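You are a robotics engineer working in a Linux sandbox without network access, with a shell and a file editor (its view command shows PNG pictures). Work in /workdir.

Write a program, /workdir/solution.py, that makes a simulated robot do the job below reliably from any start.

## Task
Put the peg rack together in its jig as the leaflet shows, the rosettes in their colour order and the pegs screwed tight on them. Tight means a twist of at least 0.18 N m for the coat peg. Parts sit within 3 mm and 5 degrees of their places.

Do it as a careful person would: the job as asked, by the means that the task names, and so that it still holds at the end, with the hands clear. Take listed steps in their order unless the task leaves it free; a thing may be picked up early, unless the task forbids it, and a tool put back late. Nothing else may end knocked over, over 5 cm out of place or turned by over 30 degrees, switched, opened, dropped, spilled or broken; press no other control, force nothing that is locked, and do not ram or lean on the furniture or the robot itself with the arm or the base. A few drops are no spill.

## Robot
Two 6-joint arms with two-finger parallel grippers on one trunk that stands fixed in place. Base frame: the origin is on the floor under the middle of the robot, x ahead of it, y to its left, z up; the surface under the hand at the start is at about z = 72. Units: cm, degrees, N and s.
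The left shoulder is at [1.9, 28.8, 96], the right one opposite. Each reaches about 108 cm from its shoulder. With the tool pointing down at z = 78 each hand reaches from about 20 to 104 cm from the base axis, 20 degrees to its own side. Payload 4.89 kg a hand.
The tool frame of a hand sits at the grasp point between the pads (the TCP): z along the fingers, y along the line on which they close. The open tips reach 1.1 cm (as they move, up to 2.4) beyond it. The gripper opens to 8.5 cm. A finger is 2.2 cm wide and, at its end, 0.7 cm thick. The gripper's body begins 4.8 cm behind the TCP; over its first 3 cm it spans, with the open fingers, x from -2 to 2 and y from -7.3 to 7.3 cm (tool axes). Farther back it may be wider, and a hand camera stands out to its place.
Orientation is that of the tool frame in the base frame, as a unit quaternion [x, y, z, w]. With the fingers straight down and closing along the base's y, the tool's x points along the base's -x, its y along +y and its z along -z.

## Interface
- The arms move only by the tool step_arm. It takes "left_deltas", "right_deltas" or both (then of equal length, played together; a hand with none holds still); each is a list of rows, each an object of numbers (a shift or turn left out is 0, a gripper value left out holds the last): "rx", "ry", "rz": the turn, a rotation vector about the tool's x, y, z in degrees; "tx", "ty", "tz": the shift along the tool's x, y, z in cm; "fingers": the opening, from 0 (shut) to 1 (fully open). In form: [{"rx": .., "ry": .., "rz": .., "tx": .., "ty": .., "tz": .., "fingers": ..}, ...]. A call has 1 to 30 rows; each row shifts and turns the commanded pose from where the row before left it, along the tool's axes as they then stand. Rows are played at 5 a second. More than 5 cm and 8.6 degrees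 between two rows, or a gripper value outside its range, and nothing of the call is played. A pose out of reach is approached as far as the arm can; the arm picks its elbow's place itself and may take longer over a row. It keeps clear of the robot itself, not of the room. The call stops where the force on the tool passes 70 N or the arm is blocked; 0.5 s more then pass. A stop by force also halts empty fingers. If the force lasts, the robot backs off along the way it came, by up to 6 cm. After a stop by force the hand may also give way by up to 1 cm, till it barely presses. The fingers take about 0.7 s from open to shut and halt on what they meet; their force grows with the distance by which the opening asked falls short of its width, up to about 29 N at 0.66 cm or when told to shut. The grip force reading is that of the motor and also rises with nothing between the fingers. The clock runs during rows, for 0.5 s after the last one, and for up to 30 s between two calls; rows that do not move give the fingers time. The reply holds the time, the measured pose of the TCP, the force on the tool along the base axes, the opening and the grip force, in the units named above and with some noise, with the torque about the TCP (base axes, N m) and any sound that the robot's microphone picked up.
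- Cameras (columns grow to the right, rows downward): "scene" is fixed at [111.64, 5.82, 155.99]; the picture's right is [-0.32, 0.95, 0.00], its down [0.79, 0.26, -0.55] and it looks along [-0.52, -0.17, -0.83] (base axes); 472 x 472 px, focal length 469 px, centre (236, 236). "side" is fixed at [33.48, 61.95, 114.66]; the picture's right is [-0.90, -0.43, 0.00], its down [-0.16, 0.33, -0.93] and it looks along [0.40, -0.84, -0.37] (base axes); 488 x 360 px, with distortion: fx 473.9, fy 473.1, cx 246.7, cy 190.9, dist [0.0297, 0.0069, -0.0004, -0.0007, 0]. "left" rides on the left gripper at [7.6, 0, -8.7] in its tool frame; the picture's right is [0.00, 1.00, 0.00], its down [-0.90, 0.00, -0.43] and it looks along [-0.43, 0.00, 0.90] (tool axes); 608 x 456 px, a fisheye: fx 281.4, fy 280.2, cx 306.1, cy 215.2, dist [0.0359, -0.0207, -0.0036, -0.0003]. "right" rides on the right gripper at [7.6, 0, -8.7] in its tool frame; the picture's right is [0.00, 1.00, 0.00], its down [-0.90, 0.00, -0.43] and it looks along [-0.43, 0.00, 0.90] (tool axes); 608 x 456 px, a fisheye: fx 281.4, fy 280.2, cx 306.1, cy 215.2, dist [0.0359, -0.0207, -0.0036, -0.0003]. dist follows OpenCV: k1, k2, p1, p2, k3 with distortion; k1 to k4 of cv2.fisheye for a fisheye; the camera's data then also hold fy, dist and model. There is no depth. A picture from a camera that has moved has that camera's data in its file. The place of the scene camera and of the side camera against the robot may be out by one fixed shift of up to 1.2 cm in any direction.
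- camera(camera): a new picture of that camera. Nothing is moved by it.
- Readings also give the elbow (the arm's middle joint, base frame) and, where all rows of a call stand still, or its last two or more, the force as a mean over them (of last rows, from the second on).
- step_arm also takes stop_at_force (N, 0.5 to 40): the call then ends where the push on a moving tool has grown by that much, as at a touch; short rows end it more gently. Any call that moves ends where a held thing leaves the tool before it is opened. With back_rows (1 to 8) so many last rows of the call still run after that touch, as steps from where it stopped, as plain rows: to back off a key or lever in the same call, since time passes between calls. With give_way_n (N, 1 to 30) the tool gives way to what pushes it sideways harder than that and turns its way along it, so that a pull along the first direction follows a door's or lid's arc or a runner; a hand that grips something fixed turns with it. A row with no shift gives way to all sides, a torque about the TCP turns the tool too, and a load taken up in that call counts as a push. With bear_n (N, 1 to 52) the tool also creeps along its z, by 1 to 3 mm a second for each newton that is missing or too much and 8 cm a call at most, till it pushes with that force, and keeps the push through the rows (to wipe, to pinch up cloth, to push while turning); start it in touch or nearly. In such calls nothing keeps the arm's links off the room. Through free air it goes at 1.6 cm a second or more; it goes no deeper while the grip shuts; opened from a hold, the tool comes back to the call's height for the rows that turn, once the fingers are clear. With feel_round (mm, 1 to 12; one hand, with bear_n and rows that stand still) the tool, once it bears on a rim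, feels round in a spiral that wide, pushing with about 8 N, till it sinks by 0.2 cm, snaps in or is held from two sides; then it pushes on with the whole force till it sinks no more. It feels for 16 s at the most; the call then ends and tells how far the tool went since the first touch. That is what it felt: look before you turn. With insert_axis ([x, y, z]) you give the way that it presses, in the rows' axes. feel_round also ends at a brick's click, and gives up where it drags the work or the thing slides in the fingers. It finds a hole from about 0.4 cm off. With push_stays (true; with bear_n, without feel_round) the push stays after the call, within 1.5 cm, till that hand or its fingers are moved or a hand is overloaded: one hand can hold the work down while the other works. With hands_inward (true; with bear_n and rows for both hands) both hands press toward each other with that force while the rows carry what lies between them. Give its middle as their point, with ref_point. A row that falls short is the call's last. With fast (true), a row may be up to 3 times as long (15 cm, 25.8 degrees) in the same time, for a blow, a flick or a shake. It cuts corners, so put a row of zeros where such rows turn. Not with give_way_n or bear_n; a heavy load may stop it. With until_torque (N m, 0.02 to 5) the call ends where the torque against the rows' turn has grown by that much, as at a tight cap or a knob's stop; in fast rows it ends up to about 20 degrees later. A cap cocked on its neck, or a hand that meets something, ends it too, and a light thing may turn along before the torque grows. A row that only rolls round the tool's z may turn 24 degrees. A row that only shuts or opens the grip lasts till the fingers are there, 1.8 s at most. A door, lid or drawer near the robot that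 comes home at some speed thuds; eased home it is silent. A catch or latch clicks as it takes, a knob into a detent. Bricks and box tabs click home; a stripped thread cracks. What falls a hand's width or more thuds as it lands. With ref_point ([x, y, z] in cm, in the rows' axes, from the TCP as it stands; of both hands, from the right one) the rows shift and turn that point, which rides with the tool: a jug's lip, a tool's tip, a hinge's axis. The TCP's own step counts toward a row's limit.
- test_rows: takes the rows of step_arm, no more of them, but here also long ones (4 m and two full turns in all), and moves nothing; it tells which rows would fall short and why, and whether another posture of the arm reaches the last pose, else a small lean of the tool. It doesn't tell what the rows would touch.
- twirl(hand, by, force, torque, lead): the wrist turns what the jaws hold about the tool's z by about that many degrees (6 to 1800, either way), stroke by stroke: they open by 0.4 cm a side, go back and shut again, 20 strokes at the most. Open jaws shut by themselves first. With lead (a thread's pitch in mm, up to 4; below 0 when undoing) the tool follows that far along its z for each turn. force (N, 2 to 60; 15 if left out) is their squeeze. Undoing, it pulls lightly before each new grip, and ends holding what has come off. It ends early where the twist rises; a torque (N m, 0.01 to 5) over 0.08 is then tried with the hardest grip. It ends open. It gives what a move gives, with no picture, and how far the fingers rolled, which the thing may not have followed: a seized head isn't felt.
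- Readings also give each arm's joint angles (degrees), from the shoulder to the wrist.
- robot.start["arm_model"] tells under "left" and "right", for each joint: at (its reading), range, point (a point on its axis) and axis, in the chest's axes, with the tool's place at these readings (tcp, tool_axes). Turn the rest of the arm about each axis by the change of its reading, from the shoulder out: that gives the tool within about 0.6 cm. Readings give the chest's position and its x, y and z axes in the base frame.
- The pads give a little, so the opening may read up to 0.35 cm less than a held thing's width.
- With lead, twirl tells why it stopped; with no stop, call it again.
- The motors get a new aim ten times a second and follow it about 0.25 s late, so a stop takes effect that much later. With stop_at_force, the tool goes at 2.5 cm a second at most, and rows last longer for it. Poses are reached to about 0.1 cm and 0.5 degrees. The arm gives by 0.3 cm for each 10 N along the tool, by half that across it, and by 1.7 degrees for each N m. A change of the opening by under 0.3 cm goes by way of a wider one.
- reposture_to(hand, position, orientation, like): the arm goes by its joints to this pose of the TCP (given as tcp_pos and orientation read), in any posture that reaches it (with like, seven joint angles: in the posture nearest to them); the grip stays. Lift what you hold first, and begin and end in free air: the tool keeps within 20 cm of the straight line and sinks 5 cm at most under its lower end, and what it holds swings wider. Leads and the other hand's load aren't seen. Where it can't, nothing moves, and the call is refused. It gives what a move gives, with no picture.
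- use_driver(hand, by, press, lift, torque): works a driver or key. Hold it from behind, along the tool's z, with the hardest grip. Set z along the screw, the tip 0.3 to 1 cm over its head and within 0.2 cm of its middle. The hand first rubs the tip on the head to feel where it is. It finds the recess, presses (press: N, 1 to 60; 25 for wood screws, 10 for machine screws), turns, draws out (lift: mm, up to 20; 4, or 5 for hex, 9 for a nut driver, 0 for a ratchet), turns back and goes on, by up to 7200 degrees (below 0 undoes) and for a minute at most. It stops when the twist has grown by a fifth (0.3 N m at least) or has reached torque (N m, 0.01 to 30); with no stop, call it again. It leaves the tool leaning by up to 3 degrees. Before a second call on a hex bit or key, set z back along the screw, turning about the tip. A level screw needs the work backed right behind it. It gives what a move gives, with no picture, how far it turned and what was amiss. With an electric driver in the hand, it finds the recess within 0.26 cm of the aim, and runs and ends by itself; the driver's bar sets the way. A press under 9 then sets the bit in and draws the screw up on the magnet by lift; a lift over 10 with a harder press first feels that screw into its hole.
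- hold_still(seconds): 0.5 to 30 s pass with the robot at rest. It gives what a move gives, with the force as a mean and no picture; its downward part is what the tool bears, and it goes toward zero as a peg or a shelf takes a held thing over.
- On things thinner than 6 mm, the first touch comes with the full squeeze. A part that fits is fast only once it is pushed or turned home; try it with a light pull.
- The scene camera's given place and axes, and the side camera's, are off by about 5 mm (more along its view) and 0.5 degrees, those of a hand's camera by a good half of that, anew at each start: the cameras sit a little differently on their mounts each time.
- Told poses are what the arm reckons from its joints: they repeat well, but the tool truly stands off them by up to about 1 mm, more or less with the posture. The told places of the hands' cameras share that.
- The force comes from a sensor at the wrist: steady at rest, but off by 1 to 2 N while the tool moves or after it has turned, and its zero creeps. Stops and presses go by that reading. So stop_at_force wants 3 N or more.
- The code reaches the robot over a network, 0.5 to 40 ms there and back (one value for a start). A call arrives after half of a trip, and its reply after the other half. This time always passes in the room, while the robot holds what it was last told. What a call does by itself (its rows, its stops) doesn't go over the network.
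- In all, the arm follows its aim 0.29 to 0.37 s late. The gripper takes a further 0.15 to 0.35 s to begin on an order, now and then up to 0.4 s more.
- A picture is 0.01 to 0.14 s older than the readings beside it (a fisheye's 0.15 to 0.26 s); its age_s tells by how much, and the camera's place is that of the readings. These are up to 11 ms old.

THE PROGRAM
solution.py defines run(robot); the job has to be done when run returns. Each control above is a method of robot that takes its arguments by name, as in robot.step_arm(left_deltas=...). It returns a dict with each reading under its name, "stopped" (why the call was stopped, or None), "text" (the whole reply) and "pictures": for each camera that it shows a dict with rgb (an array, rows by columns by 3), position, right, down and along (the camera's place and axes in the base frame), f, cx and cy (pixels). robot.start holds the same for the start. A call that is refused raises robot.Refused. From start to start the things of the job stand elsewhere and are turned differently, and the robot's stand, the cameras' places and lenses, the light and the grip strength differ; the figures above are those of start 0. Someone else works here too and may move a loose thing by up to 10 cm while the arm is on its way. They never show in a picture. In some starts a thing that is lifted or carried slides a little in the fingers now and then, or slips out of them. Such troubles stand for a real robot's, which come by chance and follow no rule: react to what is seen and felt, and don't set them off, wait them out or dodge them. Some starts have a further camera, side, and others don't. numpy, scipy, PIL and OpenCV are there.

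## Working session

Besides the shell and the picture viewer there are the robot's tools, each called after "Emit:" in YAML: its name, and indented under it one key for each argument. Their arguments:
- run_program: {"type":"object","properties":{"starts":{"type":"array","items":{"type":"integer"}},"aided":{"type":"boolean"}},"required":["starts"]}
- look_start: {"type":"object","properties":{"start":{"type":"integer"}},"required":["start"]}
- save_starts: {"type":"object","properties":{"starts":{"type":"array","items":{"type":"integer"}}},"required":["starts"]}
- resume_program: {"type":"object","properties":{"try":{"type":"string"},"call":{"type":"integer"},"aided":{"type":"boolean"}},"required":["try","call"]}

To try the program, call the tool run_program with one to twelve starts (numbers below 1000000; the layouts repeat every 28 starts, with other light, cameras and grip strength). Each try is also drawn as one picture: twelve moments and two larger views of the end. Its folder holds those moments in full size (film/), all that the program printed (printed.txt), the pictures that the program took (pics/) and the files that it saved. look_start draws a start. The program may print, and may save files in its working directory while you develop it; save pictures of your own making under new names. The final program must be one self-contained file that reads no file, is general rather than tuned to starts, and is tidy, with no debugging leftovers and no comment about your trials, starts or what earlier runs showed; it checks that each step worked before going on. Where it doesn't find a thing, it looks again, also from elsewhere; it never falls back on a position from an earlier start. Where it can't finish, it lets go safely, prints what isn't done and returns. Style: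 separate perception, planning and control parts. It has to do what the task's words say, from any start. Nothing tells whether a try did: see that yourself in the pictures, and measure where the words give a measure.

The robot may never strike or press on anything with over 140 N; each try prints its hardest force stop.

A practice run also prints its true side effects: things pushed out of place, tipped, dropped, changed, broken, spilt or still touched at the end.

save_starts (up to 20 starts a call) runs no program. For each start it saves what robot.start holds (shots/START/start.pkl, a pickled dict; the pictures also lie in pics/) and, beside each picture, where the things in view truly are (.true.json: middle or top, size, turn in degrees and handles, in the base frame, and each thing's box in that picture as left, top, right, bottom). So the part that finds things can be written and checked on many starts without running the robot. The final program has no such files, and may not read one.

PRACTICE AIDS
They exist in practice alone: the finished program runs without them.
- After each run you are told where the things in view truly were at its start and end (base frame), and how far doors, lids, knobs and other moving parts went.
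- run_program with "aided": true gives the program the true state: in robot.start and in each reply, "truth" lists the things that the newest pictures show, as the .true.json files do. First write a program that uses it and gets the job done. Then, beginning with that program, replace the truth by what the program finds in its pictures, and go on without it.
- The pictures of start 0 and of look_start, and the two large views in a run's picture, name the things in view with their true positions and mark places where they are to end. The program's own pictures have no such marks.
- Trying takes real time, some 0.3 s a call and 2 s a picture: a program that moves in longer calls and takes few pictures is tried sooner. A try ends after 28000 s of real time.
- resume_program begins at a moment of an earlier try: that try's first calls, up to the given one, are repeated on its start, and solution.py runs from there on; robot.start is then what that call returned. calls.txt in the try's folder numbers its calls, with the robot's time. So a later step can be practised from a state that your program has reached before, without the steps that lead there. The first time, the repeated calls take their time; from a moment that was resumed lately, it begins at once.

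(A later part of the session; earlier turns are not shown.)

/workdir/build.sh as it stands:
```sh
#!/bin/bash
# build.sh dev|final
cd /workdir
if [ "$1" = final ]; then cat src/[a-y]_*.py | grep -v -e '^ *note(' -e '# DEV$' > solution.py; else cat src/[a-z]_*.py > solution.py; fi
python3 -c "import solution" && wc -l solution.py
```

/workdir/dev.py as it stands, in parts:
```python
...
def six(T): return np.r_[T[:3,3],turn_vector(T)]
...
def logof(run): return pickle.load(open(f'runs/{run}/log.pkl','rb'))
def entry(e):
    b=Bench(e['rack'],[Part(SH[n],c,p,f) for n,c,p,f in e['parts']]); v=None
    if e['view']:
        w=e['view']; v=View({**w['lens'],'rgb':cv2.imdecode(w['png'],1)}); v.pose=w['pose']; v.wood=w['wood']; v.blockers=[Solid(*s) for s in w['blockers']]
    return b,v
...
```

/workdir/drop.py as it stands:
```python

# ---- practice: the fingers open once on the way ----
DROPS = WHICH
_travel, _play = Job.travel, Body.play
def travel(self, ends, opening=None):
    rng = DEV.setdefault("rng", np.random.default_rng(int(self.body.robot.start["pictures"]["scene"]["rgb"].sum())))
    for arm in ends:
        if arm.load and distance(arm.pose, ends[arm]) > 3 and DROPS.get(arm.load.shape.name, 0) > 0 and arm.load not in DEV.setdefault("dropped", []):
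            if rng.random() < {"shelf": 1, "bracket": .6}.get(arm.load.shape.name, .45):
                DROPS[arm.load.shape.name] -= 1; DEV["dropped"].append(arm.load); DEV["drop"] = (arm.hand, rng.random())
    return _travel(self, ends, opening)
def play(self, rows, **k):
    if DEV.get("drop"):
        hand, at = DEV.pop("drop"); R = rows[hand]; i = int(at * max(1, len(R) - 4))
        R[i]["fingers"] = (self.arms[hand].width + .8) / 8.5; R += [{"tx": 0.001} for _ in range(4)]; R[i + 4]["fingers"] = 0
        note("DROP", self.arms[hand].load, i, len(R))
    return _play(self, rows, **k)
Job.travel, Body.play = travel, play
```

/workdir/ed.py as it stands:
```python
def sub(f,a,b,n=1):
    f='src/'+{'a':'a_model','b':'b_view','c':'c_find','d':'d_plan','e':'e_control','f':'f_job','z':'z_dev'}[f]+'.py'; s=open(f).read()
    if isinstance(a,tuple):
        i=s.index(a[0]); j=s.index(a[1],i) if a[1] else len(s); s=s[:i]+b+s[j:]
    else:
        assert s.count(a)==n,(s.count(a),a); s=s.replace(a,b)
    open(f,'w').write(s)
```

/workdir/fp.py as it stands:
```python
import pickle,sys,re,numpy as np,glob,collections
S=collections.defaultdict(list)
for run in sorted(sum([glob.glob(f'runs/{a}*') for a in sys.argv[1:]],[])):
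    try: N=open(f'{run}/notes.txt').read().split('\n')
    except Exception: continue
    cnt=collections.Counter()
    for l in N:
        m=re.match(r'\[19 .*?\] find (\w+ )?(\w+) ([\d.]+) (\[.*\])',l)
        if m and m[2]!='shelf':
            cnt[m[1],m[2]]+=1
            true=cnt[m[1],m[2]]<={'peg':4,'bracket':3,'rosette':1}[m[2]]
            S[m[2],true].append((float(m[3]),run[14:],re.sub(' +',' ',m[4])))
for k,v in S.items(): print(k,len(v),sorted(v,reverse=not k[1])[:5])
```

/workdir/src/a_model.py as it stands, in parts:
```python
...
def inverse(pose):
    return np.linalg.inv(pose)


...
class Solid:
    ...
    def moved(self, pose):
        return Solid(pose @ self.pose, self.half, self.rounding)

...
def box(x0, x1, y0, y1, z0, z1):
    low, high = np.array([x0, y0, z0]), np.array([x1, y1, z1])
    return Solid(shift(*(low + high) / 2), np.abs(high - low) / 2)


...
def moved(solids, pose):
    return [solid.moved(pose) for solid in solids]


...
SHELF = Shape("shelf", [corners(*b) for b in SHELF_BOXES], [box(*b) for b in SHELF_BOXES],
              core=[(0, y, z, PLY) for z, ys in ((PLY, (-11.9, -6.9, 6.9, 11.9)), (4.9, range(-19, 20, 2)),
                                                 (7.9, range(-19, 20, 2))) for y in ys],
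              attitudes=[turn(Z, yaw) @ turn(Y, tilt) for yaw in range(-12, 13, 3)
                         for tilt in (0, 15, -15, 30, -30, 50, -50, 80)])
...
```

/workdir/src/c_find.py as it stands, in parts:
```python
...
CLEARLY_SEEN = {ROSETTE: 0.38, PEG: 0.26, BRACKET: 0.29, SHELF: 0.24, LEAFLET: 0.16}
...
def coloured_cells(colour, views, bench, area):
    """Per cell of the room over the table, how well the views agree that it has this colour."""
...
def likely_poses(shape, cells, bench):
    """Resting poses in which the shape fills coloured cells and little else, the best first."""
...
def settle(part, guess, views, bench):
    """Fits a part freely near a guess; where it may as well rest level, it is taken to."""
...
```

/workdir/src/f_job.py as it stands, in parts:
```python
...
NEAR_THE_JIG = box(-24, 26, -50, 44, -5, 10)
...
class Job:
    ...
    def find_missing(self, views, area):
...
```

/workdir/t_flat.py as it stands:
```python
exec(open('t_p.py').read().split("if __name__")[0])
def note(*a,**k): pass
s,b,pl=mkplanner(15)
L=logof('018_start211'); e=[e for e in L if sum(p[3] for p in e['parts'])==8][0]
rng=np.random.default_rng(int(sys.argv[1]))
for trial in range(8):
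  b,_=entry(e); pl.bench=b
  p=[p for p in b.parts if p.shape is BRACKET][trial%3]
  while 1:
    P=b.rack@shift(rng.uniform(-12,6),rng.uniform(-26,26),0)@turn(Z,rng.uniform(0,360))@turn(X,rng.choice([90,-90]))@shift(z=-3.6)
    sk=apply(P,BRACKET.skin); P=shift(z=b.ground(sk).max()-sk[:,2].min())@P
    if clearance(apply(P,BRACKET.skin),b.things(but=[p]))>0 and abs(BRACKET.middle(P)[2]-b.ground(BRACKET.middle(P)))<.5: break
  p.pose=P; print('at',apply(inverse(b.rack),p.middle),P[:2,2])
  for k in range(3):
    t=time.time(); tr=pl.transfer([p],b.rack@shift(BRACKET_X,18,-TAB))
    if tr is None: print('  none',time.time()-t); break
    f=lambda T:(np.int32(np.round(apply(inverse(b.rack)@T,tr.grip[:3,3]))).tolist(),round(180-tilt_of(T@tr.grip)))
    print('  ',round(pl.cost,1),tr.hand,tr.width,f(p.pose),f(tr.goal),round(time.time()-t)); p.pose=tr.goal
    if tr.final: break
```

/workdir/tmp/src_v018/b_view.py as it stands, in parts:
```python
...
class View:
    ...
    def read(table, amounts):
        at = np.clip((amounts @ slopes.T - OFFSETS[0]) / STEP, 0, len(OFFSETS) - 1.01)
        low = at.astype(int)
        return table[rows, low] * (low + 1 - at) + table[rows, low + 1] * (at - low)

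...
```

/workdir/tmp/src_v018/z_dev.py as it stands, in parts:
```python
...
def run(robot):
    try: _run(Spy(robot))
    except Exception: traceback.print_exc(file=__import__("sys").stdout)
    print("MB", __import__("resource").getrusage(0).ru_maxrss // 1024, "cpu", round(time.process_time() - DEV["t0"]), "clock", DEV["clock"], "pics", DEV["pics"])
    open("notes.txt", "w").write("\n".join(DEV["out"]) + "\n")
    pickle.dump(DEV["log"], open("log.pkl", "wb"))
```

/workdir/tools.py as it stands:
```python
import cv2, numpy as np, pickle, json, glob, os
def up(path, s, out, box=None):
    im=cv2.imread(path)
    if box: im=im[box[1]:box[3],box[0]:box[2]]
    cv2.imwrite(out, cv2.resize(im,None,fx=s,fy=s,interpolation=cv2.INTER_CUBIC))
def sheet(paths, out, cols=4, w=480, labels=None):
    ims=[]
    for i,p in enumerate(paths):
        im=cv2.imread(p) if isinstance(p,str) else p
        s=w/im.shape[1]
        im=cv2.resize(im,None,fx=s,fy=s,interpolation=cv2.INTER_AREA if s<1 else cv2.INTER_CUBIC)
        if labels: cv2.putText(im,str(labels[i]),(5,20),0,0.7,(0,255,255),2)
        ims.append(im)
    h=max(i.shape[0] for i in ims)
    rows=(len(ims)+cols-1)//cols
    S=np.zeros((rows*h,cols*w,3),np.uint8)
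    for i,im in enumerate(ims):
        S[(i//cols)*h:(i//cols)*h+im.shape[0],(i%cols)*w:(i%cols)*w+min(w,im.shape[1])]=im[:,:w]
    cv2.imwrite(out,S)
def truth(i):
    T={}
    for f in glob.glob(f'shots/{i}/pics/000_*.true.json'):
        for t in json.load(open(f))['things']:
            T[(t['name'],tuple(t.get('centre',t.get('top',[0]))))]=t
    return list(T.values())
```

Emit:
run_program:
  starts: [280,282,284,286,294,297,299,302]
  aided: true

```text
start 280: the program ran to its end; ended at 39 s after 19 calls; force stops 0; side effects: none; picture: runs/019_start280/film.png
truly, at the start (base frame, cm): red rosette middle [74.5, 19.0, 74.3], turned -90.0 degrees; yellow rosette middle [62.5, 19.0, 74.3], turned -90.0 degrees; green rosette middle [80.5, 19.0, 74.3], turned -90.0 degrees; blue rosette middle [68.5, 19.0, 74.3], turned -90.0 degrees; shelf bracket middle [61.5, 1.0, 76.5], turned -90.0 degrees; shelf bracket middle [61.5, -8.0, 76.5], turned -90.0 degrees; shelf bracket middle [61.5, -17.0, 76.5], turned -90.0 degrees; rack shelf middle [83.3, -8.0, 77.1], turned -90.0 degrees; coat peg middle [61.7, -39.5, 75.7], turned 100.0 degrees; coat peg middle [74.9, -36.6, 75.7], turned -34.0 degrees; coat peg middle [56.7, -31.6, 74.8], turned 90.0 degrees; coat peg middle [82.1, -33.5, 75.7], turned -86.0 degrees; sanding block middle [85.0, 31.5, 73.5], turned -2.0 degrees; small scrubbing brush middle [84.5, 39.3, 73.7], turned 2.0 degrees; sponge middle [84.5, 47.2, 73.6]; rack jig middle [71.5, -8.0, 73.3], turned -90.0 degrees
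truly, at the end (base frame, cm): red rosette middle [74.5, 19.0, 74.3], turned -90.0 degrees; yellow rosette middle [62.5, 19.0, 74.3], turned -90.0 degrees; green rosette middle [80.5, 19.0, 74.3], turned -90.0 degrees; blue rosette middle [68.5, 19.0, 74.3], turned -90.0 degrees; shelf bracket middle [61.5, 1.0, 76.5], turned -90.0 degrees; shelf bracket middle [61.5, -8.0, 76.5], turned -90.0 degrees; shelf bracket middle [61.5, -17.0, 76.5], turned -90.0 degrees; rack shelf middle [83.3, -8.0, 77.1], turned -90.0 degrees; coat peg middle [61.7, -39.5, 75.7], turned 100.0 degrees; coat peg middle [74.9, -36.6, 75.7], turned -34.0 degrees; coat peg middle [56.7, -31.6, 74.8], turned 90.0 degrees; coat peg middle [82.1, -33.5, 75.7], turned -86.0 degrees; rack back middle [73.5, -8.0, 74.7], turned -90.0 degrees; rack jig middle [71.5, -8.0, 73.3], turned -90.0 degrees; rack leaflet middle [99.5, -3.4, 86.2], turned -89.0 degrees; sanding block middle [85.0, 31.5, 73.5], turned -2.0 degrees
Traceback (most recent call last):
  File "solution.py", line 1753, in run
    try: _run(Spy(robot))
         ~~~~^^^^^^^^^^^^
  File "solution.py", line 1713, in run
    stage()
    ~~~~~^^
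  File "solution.py", line 1675, in assemble
    leaflet = self.take_stock()
  File "solution.py", line 1671, in take_stock
    self.find_missing(views, NEAR_THE_JIG.moved(self.bench.rack))
    ~~~~~~~~~~~~~~~~~^^^^^^^^^^^^^^^^^^^^^^^^^^^^^^^^^^^^^^^^^^^^
  File "solution.py", line 1465, in find_missing
    find_shelf(parts[0], views, self.bench)
    ~~~~~~~~~~^^^^^^^^^^^^^^^^^^^^^^^^^^^^^
  File "solution.py", line 748, in find_shelf
    if shelf.last_seen is not None or max(support or 0 for _, support in fits) < CLEARLY_SEEN:
                                      ^^^^^^^^^^^^^^^^^^^^^^^^^^^^^^^^^^^^^^^^^^^^^^^^^^^^^^^
TypeError: '<' not supported between instances of 'float' and 'dict'
MB 252 cpu 17 clock 38.6 pics 10

start 282: the program ran to its end; ended at 42 s after 19 calls; force stops 0; side effects: none; picture: runs/019_start282/film.png
truly, at the start (base frame, cm): red rosette middle [79.5, 29.0, 74.3], turned -90.0 degrees; yellow rosette middle [67.5, 29.0, 74.3], turned -90.0 degrees; green rosette middle [85.5, 29.0, 74.3], turned -90.0 degrees; blue rosette middle [73.5, 29.0, 74.3], turned -90.0 degrees; shelf bracket middle [66.5, 11.0, 76.5], turned -90.0 degrees; shelf bracket middle [66.5, 2.0, 76.5], turned -90.0 degrees; shelf bracket middle [66.5, -7.0, 76.5], turned -90.0 degrees; rack shelf middle [88.3, 2.0, 77.1], turned -90.0 degrees; coat peg middle [88.2, -28.7, 75.7], turned 81.0 degrees; coat peg middle [71.4, -27.6, 75.7], turned -56.0 degrees; coat peg middle [62.1, -26.8, 74.8], turned -109.0 degrees; coat peg middle [84.5, -39.1, 74.8], turned 42.0 degrees; rack jig middle [76.5, 2.0, 73.3], turned -90.0 degrees; rack back middle [78.5, 2.0, 74.7], turned -90.0 degrees
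truly, at the end (base frame, cm): red rosette middle [79.5, 29.0, 74.3], turned -90.0 degrees; yellow rosette middle [67.5, 29.0, 74.3], turned -90.0 degrees; green rosette middle [85.5, 29.0, 74.3], turned -90.0 degrees; blue rosette middle [73.5, 29.0, 74.3], turned -90.0 degrees; shelf bracket middle [66.5, 11.0, 76.5], turned -90.0 degrees; shelf bracket middle [66.5, 2.0, 76.5], turned -90.0 degrees; shelf bracket middle [66.5, -7.0, 76.5], turned -90.0 degrees; rack shelf middle [88.3, 2.0, 77.1], turned -90.0 degrees; coat peg middle [88.2, -28.7, 75.7], turned 81.0 degrees; coat peg middle [71.4, -27.6, 75.7], turned -56.0 degrees; coat peg middle [62.1, -26.8, 74.8], turned -109.0 degrees; coat peg middle [84.5, -39.1, 74.8], turned 42.0 degrees; rack back middle [78.5, 2.0, 74.7], turned -90.0 degrees; rack jig middle [76.5, 2.0, 73.3], turned -90.0 degrees; rack leaflet middle [100.9, 8.1, 86.2], turned -86.0 degrees; sanding block middle [90.0, 41.5, 73.5], turned -2.0 degrees
Traceback (most recent call last):
  File "solution.py", line 1753, in run
    try: _run(Spy(robot))
         ~~~~^^^^^^^^^^^^
  File "solution.py", line 1713, in run
    stage()
    ~~~~~^^
  File "solution.py", line 1675, in assemble
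    leaflet = self.take_stock()
  File "solution.py", line 1671, in take_stock
    self.find_missing(views, NEAR_THE_JIG.moved(self.bench.rack))
    ~~~~~~~~~~~~~~~~~^^^^^^^^^^^^^^^^^^^^^^^^^^^^^^^^^^^^^^^^^^^^
  File "solution.py", line 1465, in find_missing
    find_shelf(parts[0], views, self.bench)
    ~~~~~~~~~~^^^^^^^^^^^^^^^^^^^^^^^^^^^^^
  File "solution.py", line 748, in find_shelf
    if shelf.last_seen is not None or max(support or 0 for _, support in fits) < CLEARLY_SEEN:
                                      ^^^^^^^^^^^^^^^^^^^^^^^^^^^^^^^^^^^^^^^^^^^^^^^^^^^^^^^
TypeError: '<' not supported between instances of 'float' and 'dict'
MB 251 cpu 20 clock 41.6 pics 10

start 284: the program ran to its end; ended at 40 s after 19 calls; force stops 0; side effects: none; picture: runs/019_start284/film.png
truly, at the start (base frame, cm): red rosette middle [79.5, 29.0, 74.3], turned -90.0 degrees; yellow rosette middle [67.5, 29.0, 74.3], turned -90.0 degrees; green rosette middle [85.5, 29.0, 74.3], turned -90.0 degrees; blue rosette middle [73.5, 29.0, 74.3], turned -90.0 degrees; shelf bracket middle [66.5, 11.0, 76.5], turned -90.0 degrees; shelf bracket middle [66.5, 2.0, 76.5], turned -90.0 degrees; shelf bracket middle [66.5, -7.0, 76.5], turned -90.0 degrees; rack shelf middle [88.3, 2.0, 77.1], turned -90.0 degrees; coat peg middle [63.5, -20.7, 75.7], turned -72.0 degrees; coat peg middle [74.8, -21.2, 75.7], turned -153.0 degrees; coat peg middle [84.4, -24.8, 75.7], turned 16.0 degrees; coat peg middle [88.8, -34.6, 74.8], turned 70.0 degrees; rack back middle [78.5, 2.0, 74.7], turned -90.0 degrees; rack jig middle [76.5, 2.0, 73.3], turned -90.0 degrees; tin of wax middle [90.5, -48.0, 74.0], turned -90.0 degrees
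truly, at the end (base frame, cm): red rosette middle [79.5, 29.0, 74.3], turned -90.0 degrees; yellow rosette middle [67.5, 29.0, 74.3], turned -90.0 degrees; green rosette middle [85.5, 29.0, 74.3], turned -90.0 degrees; blue rosette middle [73.5, 29.0, 74.3], turned -90.0 degrees; shelf bracket middle [66.5, 11.0, 76.5], turned -90.0 degrees; shelf bracket middle [66.5, 2.0, 76.5], turned -90.0 degrees; shelf bracket middle [66.5, -7.0, 76.5], turned -90.0 degrees; rack shelf middle [88.3, 2.0, 77.1], turned -90.0 degrees; coat peg middle [63.5, -20.7, 75.7], turned -72.0 degrees; coat peg middle [74.8, -21.2, 75.7], turned -153.0 degrees; coat peg middle [84.4, -24.8, 75.7], turned 16.0 degrees; coat peg middle [88.8, -34.6, 74.8], turned 70.0 degrees; rack back middle [78.5, 2.0, 74.7], turned -90.0 degrees; rack jig middle [76.5, 2.0, 73.3], turned -90.0 degrees; rack leaflet middle [103.1, 8.7, 86.2], turned -95.0 degrees; sanding block middle [90.0, 41.5, 73.5], turned -2.0 degrees
Traceback (most recent call last):
  File "solution.py", line 1753, in run
    try: _run(Spy(robot))
         ~~~~^^^^^^^^^^^^
  File "solution.py", line 1713, in run
    stage()
    ~~~~~^^
  File "solution.py", line 1675, in assemble
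    leaflet = self.take_stock()
  File "solution.py", line 1671, in take_stock
    self.find_missing(views, NEAR_THE_JIG.moved(self.bench.rack))
    ~~~~~~~~~~~~~~~~~^^^^^^^^^^^^^^^^^^^^^^^^^^^^^^^^^^^^^^^^^^^^
  File "solution.py", line 1465, in find_missing
    find_shelf(parts[0], views, self.bench)
    ~~~~~~~~~~^^^^^^^^^^^^^^^^^^^^^^^^^^^^^
  File "solution.py", line 748, in find_shelf
    if shelf.last_seen is not None or max(support or 0 for _, support in fits) < CLEARLY_SEEN:
                                      ^^^^^^^^^^^^^^^^^^^^^^^^^^^^^^^^^^^^^^^^^^^^^^^^^^^^^^^
TypeError: '<' not supported between instances of 'float' and 'dict'
MB 251 cpu 19 clock 40.2 pics 10

start 286: the program ran to its end; ended at 41 s after 19 calls; force stops 0; side effects: none; picture: runs/019_start286/film.png
truly, at the start (base frame, cm): red rosette middle [64.5, 34.0, 74.3], turned -90.0 degrees; yellow rosette middle [52.5, 34.0, 74.3], turned -90.0 degrees; green rosette middle [70.5, 34.0, 74.3], turned -90.0 degrees; blue rosette middle [58.5, 34.0, 74.3], turned -90.0 degrees; shelf bracket middle [51.5, 16.0, 76.5], turned -90.0 degrees; shelf bracket middle [51.5, 7.0, 76.5], turned -90.0 degrees; shelf bracket middle [51.5, -2.0, 76.5], turned -90.0 degrees; rack shelf middle [73.3, 7.0, 77.1], turned -90.0 degrees; coat peg middle [47.8, -25.8, 74.8], turned -118.0 degrees; coat peg middle [55.1, -19.5, 75.7], turned -105.0 degrees; coat peg middle [48.3, -13.7, 75.7], turned 28.0 degrees; coat peg middle [71.9, -24.0, 75.7], turned 38.0 degrees; sanding block middle [75.0, 46.5, 73.5], turned -2.0 degrees; small scrubbing brush middle [74.5, 54.3, 73.7], turned 2.0 degrees; sponge middle [74.5, 62.2, 73.6]; rack back middle [63.5, 7.0, 74.7], turned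 -90.0 degrees
truly, at the end (base frame, cm): red rosette middle [64.5, 34.0, 74.3], turned -90.0 degrees; yellow rosette middle [52.5, 34.0, 74.3], turned -90.0 degrees; green rosette middle [70.5, 34.0, 74.3], turned -90.0 degrees; blue rosette middle [58.5, 34.0, 74.3], turned -90.0 degrees; shelf bracket middle [51.5, 16.0, 76.5], turned -90.0 degrees; shelf bracket middle [51.5, 7.0, 76.5], turned -90.0 degrees; shelf bracket middle [51.5, -2.0, 76.5], turned -90.0 degrees; rack shelf middle [73.3, 7.0, 77.1], turned -90.0 degrees; coat peg middle [47.8, -25.8, 74.8], turned -118.0 degrees; coat peg middle [55.1, -19.5, 75.7], turned -105.0 degrees; coat peg middle [48.3, -13.7, 75.7], turned 28.0 degrees; coat peg middle [71.9, -24.0, 75.7], turned 38.0 degrees; rack back middle [63.5, 7.0, 74.7], turned -90.0 degrees; rack jig middle [61.5, 7.0, 73.3], turned -90.0 degrees; rack leaflet middle [89.9, 12.8, 86.2], turned -91.0 degrees; sanding block middle [75.0, 46.5, 73.5], turned -2.0 degrees
Traceback (most recent call last):
  File "solution.py", line 1753, in run
    try: _run(Spy(robot))
         ~~~~^^^^^^^^^^^^
  File "solution.py", line 1713, in run
    stage()
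    ~~~~~^^
  File "solution.py", line 1675, in assemble
    leaflet = self.take_stock()
  File "solution.py", line 1671, in take_stock
    self.find_missing(views, NEAR_THE_JIG.moved(self.bench.rack))
    ~~~~~~~~~~~~~~~~~^^^^^^^^^^^^^^^^^^^^^^^^^^^^^^^^^^^^^^^^^^^^
  File "solution.py", line 1465, in find_missing
    find_shelf(parts[0], views, self.bench)
    ~~~~~~~~~~^^^^^^^^^^^^^^^^^^^^^^^^^^^^^
  File "solution.py", line 748, in find_shelf
    if shelf.last_seen is not None or max(support or 0 for _, support in fits) < CLEARLY_SEEN:
                                      ^^^^^^^^^^^^^^^^^^^^^^^^^^^^^^^^^^^^^^^^^^^^^^^^^^^^^^^
TypeError: '<' not supported between instances of 'float' and 'dict'
MB 251 cpu 18 clock 40.9 pics 10

start 294: the program ran to its end; ended at 41 s after 19 calls; force stops 0; side effects: none; picture: runs/019_start294/film.png
truly, at the start (base frame, cm): red rosette middle [74.5, 39.0, 74.3], turned -90.0 degrees; yellow rosette middle [62.5, 39.0, 74.3], turned -90.0 degrees; green rosette middle [80.5, 39.0, 74.3], turned -90.0 degrees; blue rosette middle [68.5, 39.0, 74.3], turned -90.0 degrees; shelf bracket middle [61.5, 21.0, 76.5], turned -90.0 degrees; shelf bracket middle [61.5, 12.0, 76.5], turned -90.0 degrees; shelf bracket middle [61.5, 3.0, 76.5], turned -90.0 degrees; rack shelf middle [83.3, 12.0, 77.1], turned -90.0 degrees; coat peg middle [82.5, -15.2, 75.7], turned -14.0 degrees; coat peg middle [72.5, -16.6, 75.7], turned 10.0 degrees; coat peg middle [58.3, 4.7, 75.7], turned 4.0 degrees; coat peg middle [82.1, -23.8, 74.8], turned -85.0 degrees; sanding block middle [85.0, 51.5, 73.5], turned -2.0 degrees; small scrubbing brush middle [84.5, 59.3, 73.7], turned 2.0 degrees; rack back middle [73.5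, 12.0, 74.7], turned -90.0 degrees; rack jig middle [71.5, 12.0, 73.3], turned -90.0 degrees
truly, at the end (base frame, cm): red rosette middle [74.5, 39.0, 74.3], turned -90.0 degrees; yellow rosette middle [62.5, 39.0, 74.3], turned -90.0 degrees; green rosette middle [80.5, 39.0, 74.3], turned -90.0 degrees; blue rosette middle [68.5, 39.0, 74.3], turned -90.0 degrees; shelf bracket middle [61.5, 21.0, 76.5], turned -90.0 degrees; shelf bracket middle [61.5, 12.0, 76.5], turned -90.0 degrees; shelf bracket middle [61.5, 3.0, 76.5], turned -90.0 degrees; rack shelf middle [83.3, 12.0, 77.1], turned -90.0 degrees; coat peg middle [82.5, -15.2, 75.7], turned -14.0 degrees; coat peg middle [72.5, -16.6, 75.7], turned 10.0 degrees; coat peg middle [58.3, 4.7, 75.7], turned 4.0 degrees; coat peg middle [82.1, -23.8, 74.8], turned -85.0 degrees; rack back middle [73.5, 12.0, 74.7], turned -90.0 degrees; rack jig middle [71.5, 12.0, 73.3], turned -90.0 degrees; rack leaflet middle [98.0, 22.6, 86.2], turned -90.0 degrees; sanding block middle [85.0, 51.5, 73.5], turned -2.0 degrees
Traceback (most recent call last):
  File "solution.py", line 1753, in run
    try: _run(Spy(robot))
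         ~~~~^^^^^^^^^^^^
  File "solution.py", line 1713, in run
    stage()
    ~~~~~^^
  File "solution.py", line 1675, in assemble
    leaflet = self.take_stock()
  File "solution.py", line 1671, in take_stock
    self.find_missing(views, NEAR_THE_JIG.moved(self.bench.rack))
    ~~~~~~~~~~~~~~~~~^^^^^^^^^^^^^^^^^^^^^^^^^^^^^^^^^^^^^^^^^^^^
  File "solution.py", line 1465, in find_missing
    find_shelf(parts[0], views, self.bench)
    ~~~~~~~~~~^^^^^^^^^^^^^^^^^^^^^^^^^^^^^
  File "solution.py", line 748, in find_shelf
    if shelf.last_seen is not None or max(support or 0 for _, support in fits) < CLEARLY_SEEN:
                                      ^^^^^^^^^^^^^^^^^^^^^^^^^^^^^^^^^^^^^^^^^^^^^^^^^^^^^^^
TypeError: '<' not supported between instances of 'float' and 'dict'
MB 251 cpu 20 clock 40.7 pics 10

start 297: the program ran to its end; ended at 43 s after 19 calls; force stops 0; side effects: none; picture: runs/019_start297/film.png
truly, at the start (base frame, cm): red rosette middle [69.5, 34.0, 74.3], turned -90.0 degrees; yellow rosette middle [57.5, 34.0, 74.3], turned -90.0 degrees; green rosette middle [75.5, 34.0, 74.3], turned -90.0 degrees; blue rosette middle [63.5, 34.0, 74.3], turned -90.0 degrees; shelf bracket middle [56.5, 16.0, 76.5], turned -90.0 degrees; shelf bracket middle [56.5, 7.0, 76.5], turned -90.0 degrees; shelf bracket middle [56.5, -2.0, 76.5], turned -90.0 degrees; rack shelf middle [78.3, 7.0, 77.1], turned -90.0 degrees; coat peg middle [53.3, -23.2, 75.7], turned 64.0 degrees; coat peg middle [60.7, -17.0, 75.7], turned 6.0 degrees; coat peg middle [56.0, -14.2, 75.7], turned 179.0 degrees; coat peg middle [76.0, -17.9, 75.7], turned 19.0 degrees; sanding block middle [80.0, 46.5, 73.5], turned -2.0 degrees; small scrubbing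 brush middle [79.5, 54.3, 73.7], turned 2.0 degrees; rack back middle [68.5, 7.0, 74.7], turned -90.0 degrees; rack jig middle [66.5, 7.0, 73.3], turned -90.0 degrees
truly, at the end (base frame, cm): red rosette middle [69.5, 34.0, 74.3], turned -90.0 degrees; yellow rosette middle [57.5, 34.0, 74.3], turned -90.0 degrees; green rosette middle [75.5, 34.0, 74.3], turned -90.0 degrees; blue rosette middle [63.5, 34.0, 74.3], turned -90.0 degrees; shelf bracket middle [56.5, 16.0, 76.5], turned -90.0 degrees; shelf bracket middle [56.5, 7.0, 76.5], turned -90.0 degrees; shelf bracket middle [56.5, -2.0, 76.5], turned -90.0 degrees; rack shelf middle [78.3, 7.0, 77.1], turned -90.0 degrees; coat peg middle [53.3, -23.2, 75.7], turned 64.0 degrees; coat peg middle [60.7, -17.0, 75.7], turned 6.0 degrees; coat peg middle [56.0, -14.2, 75.7], turned 179.0 degrees; coat peg middle [76.0, -17.9, 75.7], turned 19.0 degrees; rack back middle [68.5, 7.0, 74.7], turned -90.0 degrees; rack leaflet middle [90.7, 16.3, 86.2], turned -88.0 degrees; rack jig middle [66.5, 7.0, 73.3], turned -90.0 degrees; sanding block middle [80.0, 46.5, 73.5], turned -2.0 degrees
Traceback (most recent call last):
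  File "solution.py", line 1753, in run
    try: _run(Spy(robot))
         ~~~~^^^^^^^^^^^^
  File "solution.py", line 1713, in run
    stage()
    ~~~~~^^
  File "solution.py", line 1675, in assemble
    leaflet = self.take_stock()
  File "solution.py", line 1671, in take_stock
    self.find_missing(views, NEAR_THE_JIG.moved(self.bench.rack))
    ~~~~~~~~~~~~~~~~~^^^^^^^^^^^^^^^^^^^^^^^^^^^^^^^^^^^^^^^^^^^^
  File "solution.py", line 1465, in find_missing
    find_shelf(parts[0], views, self.bench)
    ~~~~~~~~~~^^^^^^^^^^^^^^^^^^^^^^^^^^^^^
  File "solution.py", line 748, in find_shelf
    if shelf.last_seen is not None or max(support or 0 for _, support in fits) < CLEARLY_SEEN:
                                      ^^^^^^^^^^^^^^^^^^^^^^^^^^^^^^^^^^^^^^^^^^^^^^^^^^^^^^^
TypeError: '<' not supported between instances of 'float' and 'dict'
MB 253 cpu 21 clock 42.5 pics 10

start 299: the program ran to its end; ended at 39 s after 19 calls; force stops 0; side effects: none; picture: runs/019_start299/film.png
truly, at the start (base frame, cm): red rosette middle [74.5, 34.0, 74.3], turned -90.0 degrees; yellow rosette middle [62.5, 34.0, 74.3], turned -90.0 degrees; green rosette middle [80.5, 34.0, 74.3], turned -90.0 degrees; blue rosette middle [68.5, 34.0, 74.3], turned -90.0 degrees; shelf bracket middle [61.5, 16.0, 76.5], turned -90.0 degrees; shelf bracket middle [61.5, 7.0, 76.5], turned -90.0 degrees; shelf bracket middle [61.5, -2.0, 76.5], turned -90.0 degrees; rack shelf middle [83.3, 7.0, 77.1], turned -90.0 degrees; coat peg middle [75.3, -24.7, 75.7], turned 35.0 degrees; coat peg middle [64.2, -23.8, 75.7], turned -91.0 degrees; coat peg middle [63.1, -17.0, 75.7], turned 23.0 degrees; coat peg middle [84.2, -20.6, 75.7], turned -172.0 degrees; rack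 back middle [73.5, 7.0, 74.7], turned -90.0 degrees; rack jig middle [71.5, 7.0, 73.3], turned -90.0 degrees; sanding block middle [85.0, 46.5, 73.5], turned -2.0 degrees; small scrubbing brush middle [84.5, 54.3, 73.7], turned 2.0 degrees
truly, at the end (base frame, cm): red rosette middle [74.5, 34.0, 74.3], turned -90.0 degrees; yellow rosette middle [62.5, 34.0, 74.3], turned -90.0 degrees; green rosette middle [80.5, 34.0, 74.3], turned -90.0 degrees; blue rosette middle [68.5, 34.0, 74.3], turned -90.0 degrees; shelf bracket middle [61.5, 16.0, 76.5], turned -90.0 degrees; shelf bracket middle [61.5, 7.0, 76.5], turned -90.0 degrees; shelf bracket middle [61.5, -2.0, 76.5], turned -90.0 degrees; rack shelf middle [83.3, 7.0, 77.1], turned -90.0 degrees; coat peg middle [75.3, -24.7, 75.7], turned 35.0 degrees; coat peg middle [64.2, -23.8, 75.7], turned -91.0 degrees; coat peg middle [63.1, -17.0, 75.7], turned 23.0 degrees; coat peg middle [84.2, -20.6, 75.7], turned -172.0 degrees; rack back middle [73.5, 7.0, 74.7], turned -90.0 degrees; rack jig middle [71.5, 7.0, 73.3], turned -90.0 degrees; rack leaflet middle [95.9, 14.9, 86.2], turned -89.0 degrees; sanding block middle [85.0, 46.5, 73.5], turned -2.0 degrees
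Traceback (most recent call last):
  File "solution.py", line 1753, in run
    try: _run(Spy(robot))
         ~~~~^^^^^^^^^^^^
  File "solution.py", line 1713, in run
    stage()
    ~~~~~^^
  File "solution.py", line 1675, in assemble
    leaflet = self.take_stock()
  File "solution.py", line 1671, in take_stock
    self.find_missing(views, NEAR_THE_JIG.moved(self.bench.rack))
    ~~~~~~~~~~~~~~~~~^^^^^^^^^^^^^^^^^^^^^^^^^^^^^^^^^^^^^^^^^^^^
  File "solution.py", line 1465, in find_missing
    find_shelf(parts[0], views, self.bench)
    ~~~~~~~~~~^^^^^^^^^^^^^^^^^^^^^^^^^^^^^
  File "solution.py", line 748, in find_shelf
    if shelf.last_seen is not None or max(support or 0 for _, support in fits) < CLEARLY_SEEN:
                                      ^^^^^^^^^^^^^^^^^^^^^^^^^^^^^^^^^^^^^^^^^^^^^^^^^^^^^^^
TypeError: '<' not supported between instances of 'float' and 'dict'
MB 252 cpu 18 clock 39.3 pics 10

start 302: the program ran to its end; ended at 41 s after 19 calls; force stops 0; side effects: none; picture: runs/019_start302/film.png
truly, at the start (base frame, cm): red rosette middle [64.5, 34.0, 74.3], turned -90.0 degrees; yellow rosette middle [52.5, 34.0, 74.3], turned -90.0 degrees; green rosette middle [70.5, 34.0, 74.3], turned -90.0 degrees; blue rosette middle [58.5, 34.0, 74.3], turned -90.0 degrees; shelf bracket middle [51.5, 16.0, 76.5], turned -90.0 degrees; shelf bracket middle [51.5, 7.0, 76.5], turned -90.0 degrees; shelf bracket middle [51.5, -2.0, 76.5], turned -90.0 degrees; rack shelf middle [73.3, 7.0, 77.1], turned -90.0 degrees; coat peg middle [50.9, -15.4, 75.7], turned 76.0 degrees; coat peg middle [53.5, -20.9, 75.7], turned 38.0 degrees; coat peg middle [65.7, -23.6, 75.7], turned -32.0 degrees; coat peg middle [79.2, -11.7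, 74.8], turned -2.0 degrees; rack back middle [63.5, 7.0, 74.7], turned -90.0 degrees; rack jig middle [61.5, 7.0, 73.3], turned -90.0 degrees; sanding block middle [75.0, 46.5, 73.5], turned -2.0 degrees
truly, at the end (base frame, cm): red rosette middle [64.5, 34.0, 74.3], turned -90.0 degrees; yellow rosette middle [52.5, 34.0, 74.3], turned -90.0 degrees; green rosette middle [70.5, 34.0, 74.3], turned -90.0 degrees; blue rosette middle [58.5, 34.0, 74.3], turned -90.0 degrees; shelf bracket middle [51.5, 16.0, 76.5], turned -90.0 degrees; shelf bracket middle [51.5, 7.0, 76.5], turned -90.0 degrees; shelf bracket middle [51.5, -2.0, 76.5], turned -90.0 degrees; rack shelf middle [73.3, 7.0, 77.1], turned -90.0 degrees; coat peg middle [50.9, -15.4, 75.7], turned 76.0 degrees; coat peg middle [53.5, -20.9, 75.7], turned 38.0 degrees; coat peg middle [65.7, -23.6, 75.7], turned -32.0 degrees; coat peg middle [79.2, -11.7, 74.8], turned -2.0 degrees; rack back middle [63.5, 7.0, 74.7], turned -90.0 degrees; rack jig middle [61.5, 7.0, 73.3], turned -90.0 degrees; rack leaflet middle [89.4, 17.7, 86.2], turned -89.0 degrees; sanding block middle [75.0, 46.5, 73.5], turned -2.0 degrees
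Traceback (most recent call last):
  File "solution.py", line 1753, in run
    try: _run(Spy(robot))
         ~~~~^^^^^^^^^^^^
  File "solution.py", line 1713, in run
    stage()
    ~~~~~^^
  File "solution.py", line 1675, in assemble
    leaflet = self.take_stock()
  File "solution.py", line 1671, in take_stock
    self.find_missing(views, NEAR_THE_JIG.moved(self.bench.rack))
    ~~~~~~~~~~~~~~~~~^^^^^^^^^^^^^^^^^^^^^^^^^^^^^^^^^^^^^^^^^^^^
  File "solution.py", line 1465, in find_missing
    find_shelf(parts[0], views, self.bench)
    ~~~~~~~~~~^^^^^^^^^^^^^^^^^^^^^^^^^^^^^
  File "solution.py", line 748, in find_shelf
    if shelf.last_seen is not None or max(support or 0 for _, support in fits) < CLEARLY_SEEN:
                                      ^^^^^^^^^^^^^^^^^^^^^^^^^^^^^^^^^^^^^^^^^^^^^^^^^^^^^^^
TypeError: '<' not supported between instances of 'float' and 'dict'
MB 252 cpu 19 clock 40.5 pics 10
```

```bash
cd /workdir && python3 - <<'E'
from ed import sub
sub('c','< CLEARLY_SEEN:','< CLEARLY_SEEN[SHELF]:')
E
grep -n "CLEARLY_SEEN[^[]" src/*.py | cut -c1-80; cat > tmp/q.py <<'E'
exec(open('dev.py').read())
L=logof('018_start207'); E=[e for e in L if e['tag']=='look'][:10]
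V=[entry(e)[1] for e in E]; b=entry(E[0])[0]
for p in b.parts: p.pose=None; p.last_seen=np.zeros(3)
j=Job.__new__(Job); j.bench=b; t=time.time()
j.find_missing(V,NEAR_THE_JIG.moved(b.rack)); print(time.time()-t)
sh=b.parts[0]; sh.pose=None
cells = coloured_cells('wood', V, b, box(-2, 24, -32, 32, -5, 10).moved(b.rack))
F=sorted([settle(sh,g,V,b) for g in likely_poses(SHELF,cells,b)],key=lambda f:-f[1])
for p,s in F[:5]: print(round(s,2),six(inverse(b.rack)@p))
E
python3 tmp/q.py | cut -c1-90 | grep -v rosette
```

```text
src/c_find.py:32:CLEARLY_SEEN = {ROSETTE: 0.38, PEG: 0.26, BRACKET: 0.29, SHELF:
find shelf 0.34 [ 9.81 -0.02 -1.8   0.    0.    0.  ]
leaflet 0.33 [16.27  6.32 -1.97 -0.33 22.    1.68]
find bracket 0.36 [-12.06  -8.95   1.8 ] 0.0
find bracket 0.35 [-12.03   9.     1.8 ] 0.0
find bracket 0.34 [-12.02  -0.01   1.8 ] 0.0
find peg 0.46 [ -9.3  -34.72  -1.57] 79.91
find peg 0.41 [  9.86 -23.5    1.  ] 0.0
find peg 0.38 [ -3.23 -24.37   1.  ] 0.0
find peg 0.34 [  7.36 -28.26   1.  ] 0.0
35.07343506813049
0.3 [ 9.85 -2.05 -1.8  -0.    0.   -0.26]
0.29 [ 9.82  2.5  -1.8  -0.    0.   -0.03]
0.29 [ 9.8  -6.51 -1.8  -0.    0.   -0.23]
0.29 [ 5.92  0.06 -0.65 -0.16 28.55 -0.08]
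0.29 [ 5.95 -4.5  -0.68 -0.3  28.56 -0.29]
```

```bash
cd /workdir && ./build.sh dev; sed 's/WHICH/{"bracket": 1, "shelf": 1, "rosette": 1, "peg": 1}/' drop.py >> solution.py; sed -i 's/traceback.print_exc(file=/traceback.print_exc(limit=-2, file=/' solution.py src/z_dev.py
```

```text
1757 solution.py
```

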